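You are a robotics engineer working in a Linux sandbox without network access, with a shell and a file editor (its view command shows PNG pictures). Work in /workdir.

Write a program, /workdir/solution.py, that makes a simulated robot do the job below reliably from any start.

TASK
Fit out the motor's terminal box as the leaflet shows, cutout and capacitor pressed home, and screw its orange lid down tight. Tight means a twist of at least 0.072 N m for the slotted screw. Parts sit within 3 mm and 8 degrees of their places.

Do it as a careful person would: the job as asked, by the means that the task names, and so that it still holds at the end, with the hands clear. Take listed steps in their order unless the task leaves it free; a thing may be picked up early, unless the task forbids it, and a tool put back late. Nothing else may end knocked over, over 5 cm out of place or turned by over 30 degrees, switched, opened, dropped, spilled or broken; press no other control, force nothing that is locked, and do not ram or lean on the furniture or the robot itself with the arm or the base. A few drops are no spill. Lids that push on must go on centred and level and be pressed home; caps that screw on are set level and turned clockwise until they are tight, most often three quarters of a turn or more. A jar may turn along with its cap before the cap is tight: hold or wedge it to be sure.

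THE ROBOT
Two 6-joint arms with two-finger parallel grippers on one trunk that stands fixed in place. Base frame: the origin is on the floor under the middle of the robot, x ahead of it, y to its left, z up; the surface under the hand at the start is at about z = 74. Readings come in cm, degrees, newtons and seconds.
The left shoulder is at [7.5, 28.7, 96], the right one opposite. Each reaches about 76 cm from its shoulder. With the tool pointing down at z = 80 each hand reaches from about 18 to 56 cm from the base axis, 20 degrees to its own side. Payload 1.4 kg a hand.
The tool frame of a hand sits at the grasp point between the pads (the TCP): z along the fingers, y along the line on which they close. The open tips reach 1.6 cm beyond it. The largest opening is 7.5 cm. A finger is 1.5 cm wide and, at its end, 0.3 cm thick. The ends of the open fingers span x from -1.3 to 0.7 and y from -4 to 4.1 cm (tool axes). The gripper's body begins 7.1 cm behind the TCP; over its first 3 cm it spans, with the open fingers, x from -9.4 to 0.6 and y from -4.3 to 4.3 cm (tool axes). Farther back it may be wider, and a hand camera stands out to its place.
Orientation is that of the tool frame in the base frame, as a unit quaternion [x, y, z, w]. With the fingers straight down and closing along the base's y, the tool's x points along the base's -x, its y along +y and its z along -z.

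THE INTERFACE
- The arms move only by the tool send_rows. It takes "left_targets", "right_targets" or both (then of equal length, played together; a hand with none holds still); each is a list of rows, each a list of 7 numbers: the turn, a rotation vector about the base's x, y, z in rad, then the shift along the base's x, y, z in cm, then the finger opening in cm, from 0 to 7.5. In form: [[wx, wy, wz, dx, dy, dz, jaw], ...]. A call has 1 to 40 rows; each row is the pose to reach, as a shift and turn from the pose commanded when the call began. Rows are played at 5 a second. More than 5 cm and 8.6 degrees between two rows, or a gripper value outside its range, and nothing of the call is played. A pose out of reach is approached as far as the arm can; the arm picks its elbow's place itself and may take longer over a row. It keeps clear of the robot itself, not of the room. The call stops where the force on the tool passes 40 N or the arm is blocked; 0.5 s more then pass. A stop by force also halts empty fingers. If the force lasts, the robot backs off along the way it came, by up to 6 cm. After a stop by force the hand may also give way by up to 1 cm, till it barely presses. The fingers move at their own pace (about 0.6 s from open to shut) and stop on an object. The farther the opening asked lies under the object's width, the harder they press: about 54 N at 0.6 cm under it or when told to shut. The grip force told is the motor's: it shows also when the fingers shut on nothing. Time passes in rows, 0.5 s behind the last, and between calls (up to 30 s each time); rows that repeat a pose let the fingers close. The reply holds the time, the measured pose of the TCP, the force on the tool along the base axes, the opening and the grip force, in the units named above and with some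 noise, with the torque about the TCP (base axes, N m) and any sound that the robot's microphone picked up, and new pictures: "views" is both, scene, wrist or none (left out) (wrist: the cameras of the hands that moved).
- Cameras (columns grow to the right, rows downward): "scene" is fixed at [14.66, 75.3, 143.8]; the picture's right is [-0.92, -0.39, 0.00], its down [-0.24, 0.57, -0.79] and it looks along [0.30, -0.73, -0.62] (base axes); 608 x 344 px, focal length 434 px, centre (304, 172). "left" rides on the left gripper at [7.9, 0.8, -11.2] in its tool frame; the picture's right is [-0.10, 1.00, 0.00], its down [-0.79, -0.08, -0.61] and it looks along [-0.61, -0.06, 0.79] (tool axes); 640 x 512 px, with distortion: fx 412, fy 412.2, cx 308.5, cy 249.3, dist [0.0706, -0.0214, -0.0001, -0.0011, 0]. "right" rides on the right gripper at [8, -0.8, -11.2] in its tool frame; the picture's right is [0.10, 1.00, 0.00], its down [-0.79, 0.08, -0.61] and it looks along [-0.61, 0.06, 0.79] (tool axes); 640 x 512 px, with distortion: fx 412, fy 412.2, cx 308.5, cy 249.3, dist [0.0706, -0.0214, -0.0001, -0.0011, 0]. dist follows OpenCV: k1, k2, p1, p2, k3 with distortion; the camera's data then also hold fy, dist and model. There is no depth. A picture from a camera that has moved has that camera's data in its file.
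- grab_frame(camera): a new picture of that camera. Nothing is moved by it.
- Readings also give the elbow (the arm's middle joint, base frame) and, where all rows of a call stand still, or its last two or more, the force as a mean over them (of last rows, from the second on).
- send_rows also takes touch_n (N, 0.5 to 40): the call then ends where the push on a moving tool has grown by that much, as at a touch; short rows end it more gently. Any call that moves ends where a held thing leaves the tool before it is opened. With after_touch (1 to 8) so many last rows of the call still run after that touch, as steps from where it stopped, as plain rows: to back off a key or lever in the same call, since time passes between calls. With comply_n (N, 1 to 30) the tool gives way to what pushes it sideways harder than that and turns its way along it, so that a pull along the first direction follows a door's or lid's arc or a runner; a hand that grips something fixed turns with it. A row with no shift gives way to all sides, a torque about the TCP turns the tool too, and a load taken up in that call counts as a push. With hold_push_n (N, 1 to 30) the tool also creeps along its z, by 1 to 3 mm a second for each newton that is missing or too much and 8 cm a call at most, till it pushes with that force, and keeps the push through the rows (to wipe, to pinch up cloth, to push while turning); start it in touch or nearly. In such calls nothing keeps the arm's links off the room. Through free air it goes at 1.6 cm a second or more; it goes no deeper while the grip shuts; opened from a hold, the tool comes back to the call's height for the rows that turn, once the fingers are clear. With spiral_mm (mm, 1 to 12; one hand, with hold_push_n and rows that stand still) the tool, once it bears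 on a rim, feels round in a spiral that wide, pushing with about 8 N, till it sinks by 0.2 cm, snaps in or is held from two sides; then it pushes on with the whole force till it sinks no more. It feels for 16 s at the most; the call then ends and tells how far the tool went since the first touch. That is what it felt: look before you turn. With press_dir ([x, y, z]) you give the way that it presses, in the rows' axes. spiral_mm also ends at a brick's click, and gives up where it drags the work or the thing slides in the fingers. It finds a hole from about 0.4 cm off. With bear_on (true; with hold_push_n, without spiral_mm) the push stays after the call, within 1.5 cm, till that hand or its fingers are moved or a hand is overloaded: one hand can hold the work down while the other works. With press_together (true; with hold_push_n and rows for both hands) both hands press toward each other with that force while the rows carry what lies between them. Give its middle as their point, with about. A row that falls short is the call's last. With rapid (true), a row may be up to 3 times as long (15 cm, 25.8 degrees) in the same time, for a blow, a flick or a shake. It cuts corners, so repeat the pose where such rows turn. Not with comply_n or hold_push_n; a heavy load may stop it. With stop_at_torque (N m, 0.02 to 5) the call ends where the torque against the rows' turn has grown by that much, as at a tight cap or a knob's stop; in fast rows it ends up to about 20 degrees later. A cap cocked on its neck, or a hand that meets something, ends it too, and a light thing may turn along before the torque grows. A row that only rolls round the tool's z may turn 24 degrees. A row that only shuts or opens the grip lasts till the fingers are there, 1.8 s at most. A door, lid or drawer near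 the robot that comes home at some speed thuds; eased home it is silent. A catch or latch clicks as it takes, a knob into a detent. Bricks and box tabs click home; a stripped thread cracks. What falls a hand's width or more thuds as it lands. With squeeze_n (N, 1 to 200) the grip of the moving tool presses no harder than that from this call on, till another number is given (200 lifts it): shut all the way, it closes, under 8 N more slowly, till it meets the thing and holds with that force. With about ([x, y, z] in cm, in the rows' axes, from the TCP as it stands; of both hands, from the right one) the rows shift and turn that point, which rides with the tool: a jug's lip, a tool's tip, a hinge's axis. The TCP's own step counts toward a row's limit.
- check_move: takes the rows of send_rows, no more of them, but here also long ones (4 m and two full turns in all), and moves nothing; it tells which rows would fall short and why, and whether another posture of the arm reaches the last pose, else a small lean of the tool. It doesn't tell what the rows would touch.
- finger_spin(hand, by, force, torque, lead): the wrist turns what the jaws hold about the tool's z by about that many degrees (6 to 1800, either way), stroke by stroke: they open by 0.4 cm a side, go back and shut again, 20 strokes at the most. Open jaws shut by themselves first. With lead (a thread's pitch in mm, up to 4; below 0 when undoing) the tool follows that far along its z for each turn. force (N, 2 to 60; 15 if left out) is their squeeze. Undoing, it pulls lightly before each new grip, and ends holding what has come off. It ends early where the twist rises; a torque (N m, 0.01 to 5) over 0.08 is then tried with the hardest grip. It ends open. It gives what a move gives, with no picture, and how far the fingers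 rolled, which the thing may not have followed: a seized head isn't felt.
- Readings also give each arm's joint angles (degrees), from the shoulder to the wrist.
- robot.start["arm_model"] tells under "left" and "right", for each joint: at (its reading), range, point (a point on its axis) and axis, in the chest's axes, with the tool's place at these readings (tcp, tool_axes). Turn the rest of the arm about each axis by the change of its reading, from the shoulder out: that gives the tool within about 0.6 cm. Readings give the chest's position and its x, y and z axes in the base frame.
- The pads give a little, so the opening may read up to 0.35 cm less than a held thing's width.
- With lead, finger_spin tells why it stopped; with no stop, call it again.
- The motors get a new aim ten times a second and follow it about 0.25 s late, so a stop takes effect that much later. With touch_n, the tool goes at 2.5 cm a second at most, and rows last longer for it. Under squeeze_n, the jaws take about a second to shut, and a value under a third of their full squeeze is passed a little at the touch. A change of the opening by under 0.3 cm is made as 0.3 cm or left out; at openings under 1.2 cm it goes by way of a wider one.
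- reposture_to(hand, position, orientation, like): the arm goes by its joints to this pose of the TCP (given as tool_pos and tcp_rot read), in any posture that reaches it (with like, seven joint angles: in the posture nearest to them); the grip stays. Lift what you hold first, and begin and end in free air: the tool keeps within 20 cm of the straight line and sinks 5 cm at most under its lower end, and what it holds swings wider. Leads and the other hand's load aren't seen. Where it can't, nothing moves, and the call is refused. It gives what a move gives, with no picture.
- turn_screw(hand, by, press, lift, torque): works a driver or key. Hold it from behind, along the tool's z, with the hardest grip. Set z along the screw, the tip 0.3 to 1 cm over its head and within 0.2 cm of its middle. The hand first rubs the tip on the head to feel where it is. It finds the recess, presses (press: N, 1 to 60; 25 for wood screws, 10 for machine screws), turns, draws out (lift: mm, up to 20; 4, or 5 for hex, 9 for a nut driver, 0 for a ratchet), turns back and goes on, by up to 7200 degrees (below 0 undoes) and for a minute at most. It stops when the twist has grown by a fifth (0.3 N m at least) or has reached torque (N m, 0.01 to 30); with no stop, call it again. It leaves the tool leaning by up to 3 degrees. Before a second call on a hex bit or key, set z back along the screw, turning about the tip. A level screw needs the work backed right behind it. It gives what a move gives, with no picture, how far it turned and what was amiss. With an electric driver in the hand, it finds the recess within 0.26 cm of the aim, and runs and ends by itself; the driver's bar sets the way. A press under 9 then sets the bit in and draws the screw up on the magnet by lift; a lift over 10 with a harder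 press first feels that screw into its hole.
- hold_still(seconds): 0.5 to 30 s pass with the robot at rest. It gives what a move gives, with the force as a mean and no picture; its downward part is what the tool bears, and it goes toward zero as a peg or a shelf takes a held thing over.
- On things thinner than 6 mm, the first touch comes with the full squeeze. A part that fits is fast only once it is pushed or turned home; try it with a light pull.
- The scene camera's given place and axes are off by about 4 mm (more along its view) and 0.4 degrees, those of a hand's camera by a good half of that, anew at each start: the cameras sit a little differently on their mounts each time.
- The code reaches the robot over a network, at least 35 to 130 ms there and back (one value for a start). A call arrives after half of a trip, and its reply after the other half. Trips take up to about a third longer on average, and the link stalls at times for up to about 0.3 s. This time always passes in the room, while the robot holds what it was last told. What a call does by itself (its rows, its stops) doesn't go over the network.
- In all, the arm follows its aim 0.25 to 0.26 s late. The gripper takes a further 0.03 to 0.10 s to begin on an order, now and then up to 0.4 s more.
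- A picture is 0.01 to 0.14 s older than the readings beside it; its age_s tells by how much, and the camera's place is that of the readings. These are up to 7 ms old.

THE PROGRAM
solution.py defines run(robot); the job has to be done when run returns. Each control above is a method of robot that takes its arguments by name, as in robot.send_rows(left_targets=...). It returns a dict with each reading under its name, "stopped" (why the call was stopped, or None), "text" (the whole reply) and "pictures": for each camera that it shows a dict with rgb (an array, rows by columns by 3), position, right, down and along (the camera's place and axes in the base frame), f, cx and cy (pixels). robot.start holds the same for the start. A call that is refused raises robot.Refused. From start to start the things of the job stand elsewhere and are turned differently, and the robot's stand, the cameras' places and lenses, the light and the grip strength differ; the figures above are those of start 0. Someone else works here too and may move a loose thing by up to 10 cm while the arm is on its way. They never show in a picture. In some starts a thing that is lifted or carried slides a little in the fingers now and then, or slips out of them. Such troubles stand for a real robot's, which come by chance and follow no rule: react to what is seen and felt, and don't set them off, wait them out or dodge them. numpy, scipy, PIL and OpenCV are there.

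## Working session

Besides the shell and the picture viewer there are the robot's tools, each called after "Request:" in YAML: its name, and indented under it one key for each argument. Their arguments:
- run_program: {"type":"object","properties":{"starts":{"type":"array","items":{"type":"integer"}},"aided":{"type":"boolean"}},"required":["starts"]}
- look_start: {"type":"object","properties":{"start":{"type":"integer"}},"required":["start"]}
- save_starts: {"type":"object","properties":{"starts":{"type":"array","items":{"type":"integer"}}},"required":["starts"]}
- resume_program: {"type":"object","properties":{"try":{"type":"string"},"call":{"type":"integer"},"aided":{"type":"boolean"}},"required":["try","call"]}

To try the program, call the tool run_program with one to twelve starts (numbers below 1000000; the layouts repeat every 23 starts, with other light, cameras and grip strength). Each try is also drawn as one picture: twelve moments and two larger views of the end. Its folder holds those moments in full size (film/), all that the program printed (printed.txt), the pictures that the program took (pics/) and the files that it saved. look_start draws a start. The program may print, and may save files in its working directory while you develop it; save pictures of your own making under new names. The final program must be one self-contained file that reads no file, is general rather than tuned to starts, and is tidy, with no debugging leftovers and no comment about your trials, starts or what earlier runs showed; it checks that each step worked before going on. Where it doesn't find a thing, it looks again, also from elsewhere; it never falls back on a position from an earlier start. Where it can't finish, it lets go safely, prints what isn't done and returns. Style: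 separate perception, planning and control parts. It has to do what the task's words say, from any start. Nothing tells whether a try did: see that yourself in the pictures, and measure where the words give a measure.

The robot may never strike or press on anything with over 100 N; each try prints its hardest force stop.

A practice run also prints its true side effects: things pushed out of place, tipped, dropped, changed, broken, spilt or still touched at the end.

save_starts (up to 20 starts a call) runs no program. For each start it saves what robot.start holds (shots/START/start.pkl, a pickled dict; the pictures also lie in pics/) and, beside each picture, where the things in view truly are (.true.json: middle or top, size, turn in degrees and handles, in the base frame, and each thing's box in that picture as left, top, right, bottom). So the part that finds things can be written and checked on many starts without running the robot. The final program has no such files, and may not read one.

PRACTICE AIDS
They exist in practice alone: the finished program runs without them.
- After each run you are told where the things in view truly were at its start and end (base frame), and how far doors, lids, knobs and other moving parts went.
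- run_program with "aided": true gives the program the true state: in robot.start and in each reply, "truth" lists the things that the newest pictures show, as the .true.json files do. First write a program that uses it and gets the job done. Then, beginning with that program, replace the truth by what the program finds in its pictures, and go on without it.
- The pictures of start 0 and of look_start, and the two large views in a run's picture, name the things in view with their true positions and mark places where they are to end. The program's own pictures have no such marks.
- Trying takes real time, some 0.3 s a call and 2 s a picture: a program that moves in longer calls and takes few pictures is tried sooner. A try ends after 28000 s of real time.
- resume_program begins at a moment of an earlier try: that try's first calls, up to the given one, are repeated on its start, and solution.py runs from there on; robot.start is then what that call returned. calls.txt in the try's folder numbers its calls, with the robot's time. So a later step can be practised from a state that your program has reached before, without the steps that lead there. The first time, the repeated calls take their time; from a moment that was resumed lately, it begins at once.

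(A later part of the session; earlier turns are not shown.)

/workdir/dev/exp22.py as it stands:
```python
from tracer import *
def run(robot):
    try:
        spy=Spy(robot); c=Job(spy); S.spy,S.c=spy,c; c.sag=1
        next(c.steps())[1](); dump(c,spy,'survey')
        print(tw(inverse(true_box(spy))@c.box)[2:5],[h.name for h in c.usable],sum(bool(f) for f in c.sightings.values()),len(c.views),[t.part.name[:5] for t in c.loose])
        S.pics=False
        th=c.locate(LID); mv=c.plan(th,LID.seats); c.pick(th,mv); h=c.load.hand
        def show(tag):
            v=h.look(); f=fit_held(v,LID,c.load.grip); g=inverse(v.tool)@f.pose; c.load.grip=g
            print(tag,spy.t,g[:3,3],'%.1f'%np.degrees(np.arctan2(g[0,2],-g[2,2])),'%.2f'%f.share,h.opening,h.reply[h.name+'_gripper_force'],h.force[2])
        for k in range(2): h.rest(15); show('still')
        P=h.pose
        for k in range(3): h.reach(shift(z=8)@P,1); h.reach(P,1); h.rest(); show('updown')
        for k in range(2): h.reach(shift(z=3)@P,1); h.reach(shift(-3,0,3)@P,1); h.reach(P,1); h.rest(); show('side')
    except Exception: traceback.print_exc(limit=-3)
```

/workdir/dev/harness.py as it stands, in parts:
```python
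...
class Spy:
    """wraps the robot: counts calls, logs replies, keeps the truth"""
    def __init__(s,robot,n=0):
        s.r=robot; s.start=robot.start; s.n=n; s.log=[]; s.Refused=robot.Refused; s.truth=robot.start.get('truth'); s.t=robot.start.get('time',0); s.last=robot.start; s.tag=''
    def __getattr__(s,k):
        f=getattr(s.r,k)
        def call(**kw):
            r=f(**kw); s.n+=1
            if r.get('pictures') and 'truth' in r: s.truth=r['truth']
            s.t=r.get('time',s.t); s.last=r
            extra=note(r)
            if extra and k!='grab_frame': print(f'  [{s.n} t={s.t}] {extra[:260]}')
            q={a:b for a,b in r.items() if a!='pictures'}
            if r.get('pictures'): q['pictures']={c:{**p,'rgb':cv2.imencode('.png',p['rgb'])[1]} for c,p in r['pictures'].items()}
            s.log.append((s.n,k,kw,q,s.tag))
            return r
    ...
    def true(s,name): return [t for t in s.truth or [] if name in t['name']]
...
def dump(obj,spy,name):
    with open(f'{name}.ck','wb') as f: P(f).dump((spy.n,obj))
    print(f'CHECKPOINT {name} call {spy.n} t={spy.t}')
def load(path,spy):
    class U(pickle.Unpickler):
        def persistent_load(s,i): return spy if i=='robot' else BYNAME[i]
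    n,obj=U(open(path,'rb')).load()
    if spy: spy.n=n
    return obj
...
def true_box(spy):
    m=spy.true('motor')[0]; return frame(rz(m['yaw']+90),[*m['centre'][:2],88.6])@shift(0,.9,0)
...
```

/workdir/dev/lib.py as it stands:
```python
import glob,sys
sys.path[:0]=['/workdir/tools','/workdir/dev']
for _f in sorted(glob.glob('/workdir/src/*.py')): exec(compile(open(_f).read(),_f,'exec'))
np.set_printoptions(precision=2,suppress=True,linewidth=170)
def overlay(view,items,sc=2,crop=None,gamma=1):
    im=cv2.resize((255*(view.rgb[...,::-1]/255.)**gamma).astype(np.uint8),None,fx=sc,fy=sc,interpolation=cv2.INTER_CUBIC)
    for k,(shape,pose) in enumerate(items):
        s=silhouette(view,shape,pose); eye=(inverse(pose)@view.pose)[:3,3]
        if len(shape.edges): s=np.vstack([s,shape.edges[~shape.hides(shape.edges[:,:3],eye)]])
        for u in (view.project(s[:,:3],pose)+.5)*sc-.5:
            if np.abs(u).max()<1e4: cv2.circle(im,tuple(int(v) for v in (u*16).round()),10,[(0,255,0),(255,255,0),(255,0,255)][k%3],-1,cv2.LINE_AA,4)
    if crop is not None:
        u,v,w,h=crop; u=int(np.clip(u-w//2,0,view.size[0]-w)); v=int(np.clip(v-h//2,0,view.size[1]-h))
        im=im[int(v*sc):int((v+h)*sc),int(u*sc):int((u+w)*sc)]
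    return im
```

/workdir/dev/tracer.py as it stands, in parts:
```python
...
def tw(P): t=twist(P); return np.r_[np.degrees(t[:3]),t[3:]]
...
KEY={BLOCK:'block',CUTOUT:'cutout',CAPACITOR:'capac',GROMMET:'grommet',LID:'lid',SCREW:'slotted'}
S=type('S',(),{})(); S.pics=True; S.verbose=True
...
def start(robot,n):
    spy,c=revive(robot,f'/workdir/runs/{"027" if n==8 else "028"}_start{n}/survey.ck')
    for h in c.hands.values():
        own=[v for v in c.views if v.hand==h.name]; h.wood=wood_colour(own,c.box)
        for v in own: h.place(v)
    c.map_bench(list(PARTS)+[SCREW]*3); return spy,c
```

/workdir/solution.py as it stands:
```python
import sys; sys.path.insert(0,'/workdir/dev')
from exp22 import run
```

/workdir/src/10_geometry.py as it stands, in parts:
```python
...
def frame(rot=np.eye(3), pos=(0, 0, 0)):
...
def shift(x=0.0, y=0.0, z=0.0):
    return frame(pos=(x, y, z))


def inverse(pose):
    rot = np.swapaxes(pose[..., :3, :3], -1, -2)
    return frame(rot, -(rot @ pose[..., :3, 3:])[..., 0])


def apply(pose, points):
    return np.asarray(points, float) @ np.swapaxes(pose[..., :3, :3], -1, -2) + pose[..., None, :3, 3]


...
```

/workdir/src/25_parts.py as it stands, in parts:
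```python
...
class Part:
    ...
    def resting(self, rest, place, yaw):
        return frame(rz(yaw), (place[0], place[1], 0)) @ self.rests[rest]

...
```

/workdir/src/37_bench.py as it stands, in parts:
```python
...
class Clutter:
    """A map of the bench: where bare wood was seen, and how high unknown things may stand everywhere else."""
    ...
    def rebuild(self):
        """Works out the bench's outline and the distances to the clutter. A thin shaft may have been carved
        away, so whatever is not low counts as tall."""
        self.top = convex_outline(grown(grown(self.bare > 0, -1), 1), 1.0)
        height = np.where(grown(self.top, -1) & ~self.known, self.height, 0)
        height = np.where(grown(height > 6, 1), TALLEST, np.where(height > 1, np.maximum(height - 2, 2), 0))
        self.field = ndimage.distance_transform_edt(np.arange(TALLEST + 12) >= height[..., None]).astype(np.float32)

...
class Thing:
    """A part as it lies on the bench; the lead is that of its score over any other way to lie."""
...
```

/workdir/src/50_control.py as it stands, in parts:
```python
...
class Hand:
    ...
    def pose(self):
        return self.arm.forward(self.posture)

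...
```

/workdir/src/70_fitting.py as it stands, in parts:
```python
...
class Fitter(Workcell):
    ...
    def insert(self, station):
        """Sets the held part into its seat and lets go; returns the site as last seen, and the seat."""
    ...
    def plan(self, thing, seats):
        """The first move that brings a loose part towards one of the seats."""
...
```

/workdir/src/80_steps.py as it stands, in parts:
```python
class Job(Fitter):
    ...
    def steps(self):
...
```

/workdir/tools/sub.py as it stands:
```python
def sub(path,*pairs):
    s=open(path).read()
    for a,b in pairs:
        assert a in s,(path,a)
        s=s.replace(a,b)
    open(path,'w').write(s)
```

Request:
run_program:
  starts: [6,8,9,4]
  aided: true

```text
start 6: the program ran to its end; ended at 200 s after 109 calls; force stops 0; side effects: tb lid is still touched; picture: runs/053_start6/film.png
truly, at the start (base frame, cm): terminal block middle [38.4, -10.6, 74.7], turned -107.0 degrees; cable grommet middle [33.3, 11.4, 74.9], turned -93.0 degrees; hooded box lid middle [54.1, -24.9, 75.7], turned -178.0 degrees; thermal cutout middle [55.4, 27.9, 74.9], turned -138.0 degrees; run capacitor middle [44.4, 15.1, 75.5], turned -148.0 degrees; slotted screw middle [36.4, -24.4, 74.4], turned -72.0 degrees; slotted screw middle [39.7, 1.9, 74.3], turned 167.0 degrees; slotted screw middle [49.9, -37.8, 74.4], turned 154.0 degrees; open pump motor middle [50.5, -5.9, 81.3], turned -90.0 degrees; flat screwdriver middle [60.0, 18.2, 85.3], turned -86.0 degrees; blue wound pole middle [40.1, -50.0, 76.8], turned 0.0 degrees; blue wound pole middle [47.1, -50.0, 76.8], turned 0.0 degrees; cross screwdriver middle [57.7, -50.5, 84.8], turned -107.0 degrees; yellow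 wound pole middle [40.1, -57.0, 76.8], turned 0.0 degrees
truly, at the end (base frame, cm): terminal block middle [38.4, -10.6, 74.7], turned -107.0 degrees; hooded box lid middle [53.3, -25.1, 77.2], turned -179.0 degrees; thermal cutout middle [55.4, 27.9, 74.9], turned -138.0 degrees; run capacitor middle [44.4, 15.1, 75.5], turned -148.0 degrees; slotted screw middle [36.4, -24.4, 74.4], turned -72.0 degrees; slotted screw middle [65.0, -5.3, 74.4], turned -126.0 degrees; slotted screw middle [49.9, -37.8, 74.4], turned 154.0 degrees; open pump motor middle [50.5, -5.9, 81.3], turned -90.0 degrees; blue wound pole middle [47.1, -50.0, 76.8], turned 0.0 degrees; cross screwdriver middle [57.7, -50.5, 84.8], turned -107.0 degrees; blue wound pole middle [40.1, -50.0, 76.8], turned 0.0 degrees; yellow wound pole middle [47.1, -57.0, 76.8], turned 0.0 degrees; insulating disc middle [57.5, -60.0, 74.9], turned -90.0 degrees; red wound pole middle [47.1, -64.0, 76.8], turned 0.0 degrees; leaflet middle [82.0, 5.5, 87.3], turned -102.0 degrees; flat screwdriver middle [60.0, 18.2, 85.3], turned -86.0 degrees
CHECKPOINT survey call 68 t=132.8
[ 0.09  0.03 -0.04] ['left', 'right'] 13 26 ['screw', 'screw', 'termi', 'therm', 'screw', 'gromm', 'screw', 'capac', 'lid']
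 again [-0.14 -0.04 -0.19 -0.03]
picked lid right w5.72 lean -30/-30 cost 8.4 [ 0.65 -0.    2.15] [ 0.88 -0.01  2.38] 5.65
still 178.1 [ 0.88 -0.01  2.38] -26.4 0.87 5.65 58.7 -1.2
still 181.8 [ 0.88 -0.01  2.38] -26.4 0.88 5.65 58.9 -1.7
updown 185.2 [ 0.88 -0.01  2.37] -26.4 0.86 5.65 58.9 -0.2
updown 188.6 [ 0.88 -0.01  2.37] -26.4 0.86 5.65 59.1 -0.5
updown 191.9 [ 0.88 -0.01  2.38] -26.4 0.86 5.65 58.4 -0.9
side 195.9 [ 0.88 -0.01  2.37] -26.4 0.86 5.65 59.1 -1.1
side 199.8 [ 0.88 -0.01  2.38] -26.4 0.86 5.65 58.9 -0.1

start 8: the program ran to its end; ended at 158 s after 69 calls; force stops 0; side effects: none; picture: runs/053_start8/film.png
truly, at the start (base frame, cm): terminal block middle [31.6, -6.8, 74.7], turned -145.0 degrees; cable grommet middle [60.0, 1.8, 74.9], turned 178.0 degrees; hooded box lid middle [61.6, -16.5, 75.7], turned -84.0 degrees; thermal cutout middle [50.6, -12.0, 74.9], turned -173.0 degrees; run capacitor middle [40.2, 28.7, 75.5], turned 174.0 degrees; slotted screw middle [35.5, -17.5, 74.3], turned 179.0 degrees; slotted screw middle [34.4, 7.3, 74.3], turned 72.0 degrees; slotted screw middle [36.1, -11.1, 74.4], turned 18.0 degrees; slotted screw middle [50.4, -19.6, 74.3], turned -171.0 degrees; open pump motor middle [50.5, 4.1, 81.3], turned -90.0 degrees; blue wound pole middle [40.1, -40.0, 76.8], turned 0.0 degrees; blue wound pole middle [47.1, -40.0, 76.8], turned 0.0 degrees; cross screwdriver middle [57.7, -40.5, 84.8], turned -107.0 degrees; flat screwdriver middle [60.0, 28.2, 85.3], turned -86.0 degrees; yellow wound pole middle [47.1, -47.0, 76.8], turned 0.0 degrees
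truly, at the end (base frame, cm): terminal block middle [31.6, -6.8, 74.7], turned -145.0 degrees; cable grommet middle [60.0, 1.8, 74.9], turned 178.0 degrees; hooded box lid middle [61.6, -16.5, 75.7], turned -84.0 degrees; thermal cutout middle [50.6, -12.0, 74.9], turned -173.0 degrees; run capacitor middle [40.2, 28.7, 75.5], turned 174.0 degrees; slotted screw middle [35.5, -17.5, 74.3], turned 179.0 degrees; slotted screw middle [36.1, -11.1, 74.4], turned 18.0 degrees; slotted screw middle [50.4, -19.6, 74.3], turned -171.0 degrees; cross screwdriver middle [57.7, -40.5, 84.8], turned -107.0 degrees; blue wound pole middle [47.1, -40.0, 76.8], turned 0.0 degrees; open pump motor middle [50.5, 4.1, 81.3], turned -90.0 degrees; blue wound pole middle [40.1, -40.0, 76.8], turned 0.0 degrees; yellow wound pole middle [47.1, -47.0, 76.8], turned 0.0 degrees; insulating disc middle [57.5, -50.0, 74.9], turned -90.0 degrees; yellow wound pole middle [40.1, -47.0, 76.8], turned 0.0 degrees; red wound pole middle [47.1, -54.0, 76.8], turned 0.0 degrees
CHECKPOINT survey call 64 t=130.7
[ 0.07 -0.09 -0.02] ['left', 'right'] 14 26 ['screw', 'therm', 'screw', 'capac', 'screw', 'gromm', 'termi', 'screw', 'lid']
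Traceback (most recent call last):
  File "/workdir/dev/exp22.py", line 8, in run
    th=c.locate(LID); mv=c.plan(th,LID.seats); c.pick(th,mv); h=c.load.hand
                         ~~~~~~^^^^^^^^^^^^^^
  File "/workdir/src/70_fitting.py", line 265, in plan
    raise Missing(f"there is no way to bring the {part.name} to its place")
lib.Missing: there is no way to bring the lid to its place

start 9: the program ran to its end; ended at 192 s after 103 calls; force stops 0; side effects: tb lid is still touched; picture: runs/053_start9/film.png
truly, at the start (base frame, cm): terminal block middle [29.8, -8.3, 74.7], turned 159.0 degrees; cable grommet middle [34.7, -10.7, 74.9], turned -33.0 degrees; hooded box lid middle [55.9, -32.5, 75.7], turned -32.0 degrees; thermal cutout middle [40.1, 3.3, 74.9], turned 180.0 degrees; run capacitor middle [34.5, 20.0, 75.5], turned 48.0 degrees; slotted screw middle [35.6, -4.7, 74.3], turned 110.0 degrees; slotted screw middle [40.5, 8.2, 74.4], turned -101.0 degrees; slotted screw middle [63.8, -13.8, 74.4], turned 144.0 degrees; slotted screw middle [35.3, -28.5, 74.3], turned 126.0 degrees; flat screwdriver middle [60.0, 18.2, 85.3], turned -86.0 degrees; open pump motor middle [50.5, -5.9, 81.3], turned -90.0 degrees; blue wound pole middle [40.1, -50.0, 76.8], turned 0.0 degrees; blue wound pole middle [47.1, -50.0, 76.8], turned 0.0 degrees; cross screwdriver middle [57.7, -50.5, 84.8], turned -107.0 degrees; yellow wound pole middle [40.1, -57.0, 76.8], turned 0.0 degrees; yellow wound pole middle [47.1, -57.0, 76.8], turned 0.0 degrees
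truly, at the end (base frame, cm): terminal block middle [29.8, -8.3, 74.7], turned 159.0 degrees; cable grommet middle [34.7, -10.7, 74.9], turned -33.0 degrees; hooded box lid middle [55.0, -32.6, 76.9], turned -32.0 degrees; thermal cutout middle [40.1, 3.3, 74.9], turned 180.0 degrees; slotted screw middle [35.3, -28.5, 74.3], turned 126.0 degrees; cross screwdriver middle [57.7, -50.5, 84.8], turned -107.0 degrees; insulating disc middle [57.5, -60.0, 74.9], turned -90.0 degrees; open pump motor middle [50.5, -5.9, 81.3], turned -90.0 degrees; leaflet middle [78.7, -11.8, 87.3], turned -95.0 degrees
CHECKPOINT survey call 63 t=126.6
[-0.08 -0.14  0.  ] ['left', 'right'] 12 25 ['gromm', 'termi', 'therm', 'screw', 'screw', 'screw', 'screw', 'capac', 'lid']
 again [-0.18  0.01 -0.05 -0.29]
picked lid right w5.72 lean -25/-25 cost 7.0 [ 0.5  -0.    2.22] [ 0.62 -0.03  2.35] 5.65
still 167.7 [ 0.62 -0.03  2.34] -25.1 0.88 5.65 57.9 -1.6
still 171.6 [ 0.62 -0.03  2.35] -25.2 0.88 5.65 58.3 -0.4
updown 175.4 [ 0.62 -0.02  2.35] -25.2 0.89 5.65 58.4 -0.7
updown 179.1 [ 0.62 -0.02  2.35] -25.2 0.89 5.65 57.6 -0.7
updown 182.9 [ 0.62 -0.02  2.35] -25.2 0.88 5.65 57.8 -0.3
side 187.3 [ 0.62 -0.02  2.35] -25.2 0.92 5.65 58.1 -1.3
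side 191.8 [ 0.62 -0.02  2.35] -25.2 0.91 5.65 58.5 -0.5

start 4: the program ran to its end; ended at 168 s after 73 calls; force stops 0; side effects: none; picture: runs/053_start4/film.png
truly, at the start (base frame, cm): terminal block middle [35.9, 6.1, 74.7], turned 180.0 degrees; cable grommet middle [33.9, -13.7, 74.9], turned -34.0 degrees; hooded box lid middle [53.6, -30.8, 75.7], turned -82.0 degrees; thermal cutout middle [61.4, 31.4, 74.9], turned 158.0 degrees; run capacitor middle [31.1, 30.4, 75.5], turned -16.0 degrees; slotted screw middle [33.1, -4.5, 74.3], turned -113.0 degrees; slotted screw middle [38.9, -8.4, 74.3], turned -95.0 degrees; slotted screw middle [33.6, -25.1, 74.4], turned 21.0 degrees; slotted screw middle [39.9, -4.0, 74.4], turned 22.0 degrees; open pump motor middle [50.5, -0.9, 81.3], turned -90.0 degrees; flat screwdriver middle [60.0, 23.2, 85.3], turned -86.0 degrees
truly, at the end (base frame, cm): terminal block middle [35.9, 6.1, 74.7], turned 180.0 degrees; cable grommet middle [33.9, -13.7, 74.9], turned -34.0 degrees; hooded box lid middle [60.6, -30.2, 75.7], turned -83.0 degrees; slotted screw middle [33.1, -4.5, 74.3], turned -113.0 degrees; slotted screw middle [38.9, -8.4, 74.3], turned -95.0 degrees; slotted screw middle [33.6, -25.1, 74.4], turned 21.0 degrees; slotted screw middle [39.9, -4.0, 74.4], turned 22.0 degrees; blue wound pole middle [47.1, -45.0, 76.8], turned 0.0 degrees; cross screwdriver middle [57.7, -45.5, 84.8], turned -107.0 degrees; blue wound pole middle [40.1, -45.0, 76.8], turned 0.0 degrees; yellow wound pole middle [47.1, -52.0, 76.8], turned 0.0 degrees; insulating disc middle [57.5, -55.0, 74.9], turned -90.0 degrees; yellow wound pole middle [40.1, -52.0, 76.8], turned 0.0 degrees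; red wound pole middle [47.1, -59.0, 76.8], turned 0.0 degrees; open pump motor middle [50.5, -0.9, 81.3], turned -90.0 degrees; red wound pole middle [40.1, -59.0, 76.8], turned 0.0 degrees
CHECKPOINT survey call 63 t=126.4
[ 0.14  0.09 -0.11] ['left', 'right'] 10 26 ['screw', 'screw', 'termi', 'screw', 'screw', 'gromm', 'capac', 'therm', 'lid']
 again None
Traceback (most recent call last):
  File "/workdir/dev/exp22.py", line 8, in run
    th=c.locate(LID); mv=c.plan(th,LID.seats); c.pick(th,mv); h=c.load.hand
                                               ~~~~~~^^^^^^^
  File "/workdir/dev/tracer.py", line 13, in g
    r=f(*a,**k); fn(r,*a,**k); return r
  File "/workdir/src/70_fitting.py", line 180, in pick
    raise Trouble(f"the {part.name} is no longer where it was")
lib.Trouble: the lid is no longer where it was
```

```bash
cd /workdir; cat dev/plantest.py; ls shots | head -40; python - <<'E'
import json,glob
f=sorted(glob.glob('shots/8/pics/*.true.json')); print(f); j=json.load(open(f[-1])); print(str(j)[:1500])
E
```

```text
from lib import *
import json,time,pickle
def truth_pose(t):
    n=t['name']; c=np.array(t['centre'])
    if 'block' in n: return BLOCK,BLOCK.resting(0,c,t['yaw']+90)
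    if 'grommet' in n: return GROMMET,GROMMET.resting(0,c,t['yaw']+90)
    if 'lid' in n: return LID,LID.resting(0,c,t['yaw']+90)
    if 'cutout' in n: return CUTOUT,CUTOUT.resting(0 if t['tilt']<45 else 1,c,t['yaw']+90)
    if 'capac' in n: return CAPACITOR,CAPACITOR.resting(0,c,t['yaw']+90)@shift(0,.4,0)
    if 'slotted' in n: return SCREW,SCREW.resting(0,c,t['yaw'])@shift(0,0,.55)
def things(s):
    L={}
    for c in ('scene','left','right'):
        for t in json.load(open(f'/workdir/shots/{s}/pics/000_{c}.true.json'))['things']: L[(t['name'],tuple(t['centre']))]=t
    return list(L.values())
if __name__=='__main__':
  for s in eval(sys.argv[1]):
    T=things(s); m=[t for t in T if 'motor' in t['name']][0]
    W=frame(rz(m['yaw']+90),[*m['centre'][:2],88.6])@shift(0,.9,0)
    loose=[truth_pose(t) for t in T if truth_pose(t)]
    fixed=motor_obstacles(W)+[Obstacle(W@shift(x,y-.9,-3.6),(2.5,2.5,11.5),2.5) for x,y in((9.5,24.1),(7.2,-44.6))]+[bounds(W,cuboid(24,40,-25,10,-15,12))]
    order=[BLOCK,CUTOUT,CAPACITOR,GROMMET,LID,SCREW]; loose.sort(key=lambda p:order.index(p[0])); out=[]; t0=time.time(); k=0
    for i,(part,pose) in enumerate(loose):
        obs=fixed+[o for p,q in loose[i+1:] for o in part_obstacles(p,q)]
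        spaces=[Space(Arm(h),obs) for h in HANDS]
        touch=-.05 if part is SCREW else .15
        if part is SCREW: goals=[Station(W@frame(pos=HOLES[k]+(0,0,1.0))@g,.5,2.0,0) for g in part.seats]; k+=1
        else: goals=[Station(W@g,.5,1.0-g[2,3]-part.low[2],.1) for g in part.seats]
        def stops():
            P=np.array([(W@shift(x,y,0))[:3,3] for x in range(-20,15,4) for y in range(-34,30,4)]); P[:,2]=75
            d=spaces[0].distance(P,20); P=P[d>part.radius+4]; d=d[d>part.radius+4]; pick=[]
            while len(pick)<12 and len(P):
                j=np.argmax(np.minimum(d,12)-.3*np.abs(np.min([np.hypot(*(P-ARM_BASE[h])[:,:2].T) for h in HANDS],0)-33)); pick.append(P[j]); keep=np.linalg.norm(P-P[j],axis=1)>8; P,d=P[keep],d[keep]
            return [Station(part.resting(r,p,y),1.2,2.5,touch) for p in pick for y in range(0,360,30) for r in range(len(part.rests) if pose[2,2]<.9 else 1)]
        mv=plan_moves(part,Station(pose,1.2,2.5,touch),goals,stops,spaces)
        if mv is None: out.append(part.name.split()[-1][:5]+':NONE')
        else:
            lean=lambda P:int(np.degrees(np.arccos(-P[2,2]))*(1 if P[2,0]>0 else -1))
            out.append(f"{part.name.split()[-1][:5]}:{''.join(m.hand[0] for m in mv)} {lean(pose@mv[0].tool)}/{lean(mv[-1].target.pose@mv[-1].tool)} w{mv[-1].width:.1f} c{mv[0].cost:.0f}")
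        if part is not SCREW: fixed=fixed+part_obstacles(part,W@part.seats[0])
    print(s,f'{time.time()-t0:.0f}s',' | '.join(out),flush=True)
0
1
10
1000
1001
11
12
13
14
15
16
17
18
19
2
20
21
22
3
4
5
50002
6
7
777003
8
9
['shots/8/pics/000_left.true.json', 'shots/8/pics/000_right.true.json', 'shots/8/pics/000_scene.true.json']
{'time_s': 0.0, 'things': [{'name': 'terminal block', 'centre': [31.6, -6.8, 74.7], 'size': [3.8, 1.6, 1.5], 'yaw': -145.0, 'tilt': 0, 'foot_top_z': [74.0, 75.5], 'box': [283, 262, 302, 280]}, {'name': 'cable grommet', 'centre': [60.0, 1.8, 74.9], 'size': [1.4, 2.1, 1.9], 'yaw': 178.0, 'tilt': 0, 'foot_top_z': [74.0, 75.9], 'box': [386, 219, 397, 231]}, {'name': 'hooded box lid', 'centre': [61.6, -16.5, 75.7], 'size': [12.8, 10.4, 3.4], 'yaw': -84.0, 'tilt': 0, 'foot_top_z': [74.0, 77.4], 'box': [418, 230, 516, 275]}, {'name': 'thermal cutout', 'centre': [50.6, -12.0, 74.9], 'size': [2.0, 1.6, 1.9], 'yaw': -173.0, 'tilt': 0, 'foot_top_z': [74.0, 75.9], 'box': [395, 249, 409, 262]}, {'name': 'run capacitor', 'centre': [40.2, 28.7, 75.5], 'size': [6.2, 2.9, 2.9], 'yaw': 174.0, 'tilt': 0, 'foot_top_z': [74.0, 76.9], 'box': [238, 198, 265, 213]}, {'name': 'slotted screw', 'centre': [35.5, -17.5, 74.3], 'size': [0.9, 0.9, 1.8], 'yaw': 179.0, 'tilt': 80, 'foot_top_z': [73.6, 75.1], 'box': [345, 290, 357, 297]}, {'name': 'slotted screw', 'centre': [34.4, 7.3, 74.3], 'size': [0.9, 0.9, 1.8], 'yaw': 72.0, 'tilt': 80, 'foot_top_z': [73.6, 75.1]}, {'name': 'slotted screw', 'centre': [36.1, -11.1, 74.4], 'size': [0.9, 0.9, 1.8], 'yaw': 18.0, 'tilt': 79, 'foot_top_z': [73.7, 75.0], 'box': [325, 274, 335, 280]}, {'name': 'slotted screw', 'centre': [50.4, -19.6, 74.3], 'size': [0.9, 0.9, 1.8], 'yaw': -171.0, 'tilt': 80, 'foot_top_z': [73.6, 75.1], 'box': [429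, 271, 437, 280]}, {'name': 'ope
```

```bash
cd /workdir; cat > dev/plantest.py <<'E'
from lib import *
import json,time,pickle,glob
def truth_pose(t):
    n=t['name']; c=np.array(t['centre'])
    if 'terminal block' in n: return Thing(BLOCK,0,BLOCK.resting(0,c,t['yaw']+90))
    if 'grommet' in n: return Thing(GROMMET,0,GROMMET.resting(0,c,t['yaw']+90))
    if 'box lid' in n: return Thing(LID,0,LID.resting(0,c,t['yaw']+90))
    if 'cutout' in n: r=0 if t['tilt']<45 else 1; return Thing(CUTOUT,r,CUTOUT.resting(r,c,t['yaw']+90))
    if 'capac' in n: return Thing(CAPACITOR,0,CAPACITOR.resting(0,c,t['yaw']+90)@shift(0,.25,0))
    if 'slotted' in n: return Thing(SCREW,0,SCREW.resting(0,c,t['yaw'])@shift(0,0,.55))
def things(s):
    L={}
    for c in ('scene','left','right'):
        for t in json.load(open(f'/workdir/shots/{s}/pics/000_{c}.true.json'))['things']: L[(t['name'],tuple(t['centre']))]=t
    return list(L.values())
class Fake:
    class Refused(Exception): pass
    def __init__(s,n): s.start=pickle.load(open(f'/workdir/shots/{n}/start.pkl','rb'))
def cell(s):
    T=things(s); m=[t for t in T if 'motor' in t['name']][0]; c=Job(Fake(s))
    c.box=W=frame(rz(m['yaw']+90),[*m['centre'][:2],88.6])@shift(0,.9,0); c.clutter=K=Clutter(W); L=apply(inverse(W),K.cells.reshape(-1,3)).reshape(K.cells.shape)
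    K.bare[:]=(L[...,0]>-26)&(L[...,0]<45)&(L[...,1]<36); K.height[:]=0
    for x,y in((9.5,24.1),(7.2,-44.6)): K.height[np.hypot(L[...,0]-x,L[...,1]-y+.9)<3]=25
    K.height[(L[...,0]>24)&(L[...,0]<40)&(np.abs(L[...,1]+5)<22)]=25; K.height[(L[...,1]<-42)&(L[...,0]<2)]=7
    K.height[(np.abs(L[...,0]+10.5)<2)&(np.abs(L[...,1]+20)<8)]=3
    K.bare[K.height>0]=0; K.rebuild()
    c.loose=sorted((truth_pose(t) for t in T if truth_pose(t)),key=lambda t:PARTS.index(t.part)); return c
lean=lambda P:int(np.degrees(np.arccos(-P[2,2]))*(1 if P[2,0]>0 else -1))
if __name__=='__main__':
  for s in eval(sys.argv[1]):
    c=cell(s); out=[]; t0=time.time(); holes=list(c.holes)
    for th in list(c.loose):
        part=th.part; seats=[h@t for h in holes for t in SCREW.seats] if part is SCREW else part.seats; tag=part.name.split()[-1][:3]
        try:
            mv=c.plan(th,seats); out.append(f"{tag}:{mv.hand[0]}{'' if mv.final else '*'}{lean(th.pose@mv.tool)}/{lean(mv.target.pose@mv.tool)} c{mv.cost:.0f}"+(f' s{c.clutter.slack}' if c.clutter.slack else ''))
        except Missing: out.append(tag+f':NONE{th.pose[:2,3].round()}')
        c.loose.remove(th); c.clutter.slack=0
        if part is SCREW: holes.pop(0)
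        else: c.placed.append((part,part.seats[0]))
    print(s,f'{time.time()-t0:.0f}s',' | '.join(out),flush=True)
E
(python dev/plantest.py 'range(0,23,2)' > tmp/p0.txt 2>&1 & python dev/plantest.py 'range(1,23,2)' > tmp/p1.txt 2>&1; wait); cat tmp/p0.txt tmp/p1.txt | sort -n
```

```text
                   ~~~~~~~~~~~~~~~~~~~~~~~~~~~~~~~~~~~~~~^^^
                   ~~~~~~~~~~~~~~~~~~~~~~~~~~~~~~~~~~~~~~^^^
    T=things(s); m=[t for t in T if 'motor' in t['name']][0]; c=Job(Fake(s))
    T=things(s); m=[t for t in T if 'motor' in t['name']][0]; c=Job(Fake(s))
    c=cell(s); out=[]; t0=time.time(); holes=list(c.holes)
    c=cell(s); out=[]; t0=time.time(); holes=list(c.holes)
  File "/workdir/dev/plantest.py", line 20, in cell
  File "/workdir/dev/plantest.py", line 20, in cell
  File "/workdir/dev/plantest.py", line 31, in <module>
  File "/workdir/dev/plantest.py", line 31, in <module>
0 24s blo:r*-35/-35 c14 | cut:l*5/5 c21 | cap:r*5/5 c24 | gro:l-20/-20 c6 | lid:r-50/-50 c16 | scr:l*-1/-1 c13 | scr:r*1/1 c13 | scr:l-36/45 c10 | scr:r*-1/-1 c16
IndexError: list index out of range
IndexError: list index out of range
Traceback (most recent call last):
Traceback (most recent call last):
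1 17s blo:l-25/-25 c11 | cut:r-25/-25 c8 | cap:l*-41/-41 c21 | gro:l*5/5 c10 | lid:r-25/-25 c8 | scr:l-46/35 c11 | scr:l-36/45 c9 | scr:r31/-50 c13 | scr:r-36/45 c12
2 8s blo:l15/15 c7 s30.0 | cut:l-5/-5 c5 | cap:l-10/-10 c6 | gro:l-10/-10 c5 | lid:l5/5 c4 | scr:l*14/14 c14
4 14s blo:l-15/-15 c8 | cut:l-50/-50 c21 | cap:l*5/5 c16 | gro:r-20/-20 c6 | lid:r-35/-35 c10 | scr:r-36/45 c9 | scr:r-36/45 c9 | scr:r*1/1 c13 | scr:l*29/29 c18
6 9s blo:r-25/-25 c11 | cut:l*-5/-5 c10 | cap:r-30/-30 c10 | gro:r-15/-15 c6 | lid:r-25/-25 c8 | scr:r-26/55 c10 | scr:l-36/45 c9 | scr:r-36/45 c9
8 14s blo:l-10/-10 c6 | cut:r-25/-25 c8 | cap:l*5/5 c16 | gro:NONE[60.  2.] | lid:NONE[ 62. -16.] | scr:r-36/45 c9 | scr:l-36/45 c9 | scr:l*-1/-1 c16 | scr:r*-1/-1 c16
10 14s blo:l-15/-15 c8 | cap:r-35/-35 c12 | gro:r-30/-30 c9 | lid:r-35/-35 c10 | scr:r*19/19 c15 s0.7 | scr:r-36/45 c9 | scr:r-41/40 c9 | scr:r*-1/-1 c16
12 13s blo:l*-25/-25 c15 s30.0 | cut:l-30/-30 c11 | cap:r-35/-35 c12 | gro:r-35/-35 c10 | lid:r-35/-35 c10 | scr:r-41/40 c10 | scr:l-36/45 c9 | scr:r*-34/-34 c19 | scr:r*-4/-4 c17
14 22s blo:r*25/25 c12 | cap:r*-15/-15 c12 | gro:r-15/-15 c6 | lid:r0/0 c4 | scr:l36/-45 c12 | scr:r*-29/-29 c17 | scr:l*-44/-44 c21 | scr:r36/-45 c12
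16 35s blo:r*30/30 c13 | cut:r-10/-10 c6 | cap:r-10/-10 c6 | gro:r15/15 c6 | lid:r-5/-5 c5 | scr:r*-14/-14 c15 | scr:r*29/29 c16 s30.0 | scr:r*9/9 c14 | scr:r*6/6 c14
```

```bash
cd /workdir; python - <<'E'
import sys; sys.path.insert(0,'tools')
from sub import sub
sub('dev/harness.py',("if r.get('pictures') and 'truth' in r: s.truth=r['truth']","if r.get('pictures') and 'truth' in r: s.truth=r['truth']; s.all.update({(t['name'],tuple(np.round(t['centre']))):t for t in s.truth})"),("s.tag=''\n","s.tag=''; s.all={}\n"),
("            q={a:b for a,b in r.items() if a!='pictures'}\n            if r.get('pictures'): q['pictures']={c:{**p,'rgb':cv2.imencode('.png',p['rgb'])[1]} for c,p in r['pictures'].items()}\n","            q={a:b for a,b in r.items() if a not in ('pictures','truth')}\n"))
E
cat > dev/exp23.py <<'E'
from tracer import *
def audit(spy,c):
    T=[t for t in spy.all.values() if any(k in t['name'] for k in ('terminal block','cutout','capacitor','grommet','box lid','slotted screw'))]
    bad=[]
    for th in c.loose:
        d=[np.linalg.norm(np.array(t['centre'][:2])-th.pose[:2,3]) if KEY[th.part] in t['name'] else 99 for t in T]
        if d and min(d)<1.5: T.pop(int(np.argmin(d)))
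        else: bad.append((KEY[th.part],th.pose[:2,3].round(),round(th.score,2)))
    print('WRONG',bad,'MISSED',[(t['name'],t['centre'][:2]) for t in T],len(c.loose))
def run(robot):
    try:
        spy=Spy(robot); c=Job(spy); S.spy,S.c=spy,c; c.sag=1
        next(c.steps())[1](); c.truth=list(spy.all.values()); dump(c,spy,'survey'); spy.truth=c.truth
        print(tw(inverse(true_box(spy))@c.box)[2:5],[h.name for h in c.usable],[sum(bool(f) for v,f in c.sightings.items() if v.hand==h) for h in HANDS],len(c.views)); audit(spy,c)
    except Exception: traceback.print_exc(limit=-3)
E
sed -i 's/exp22/exp23/' solution.py
```

```text
(no output)
```

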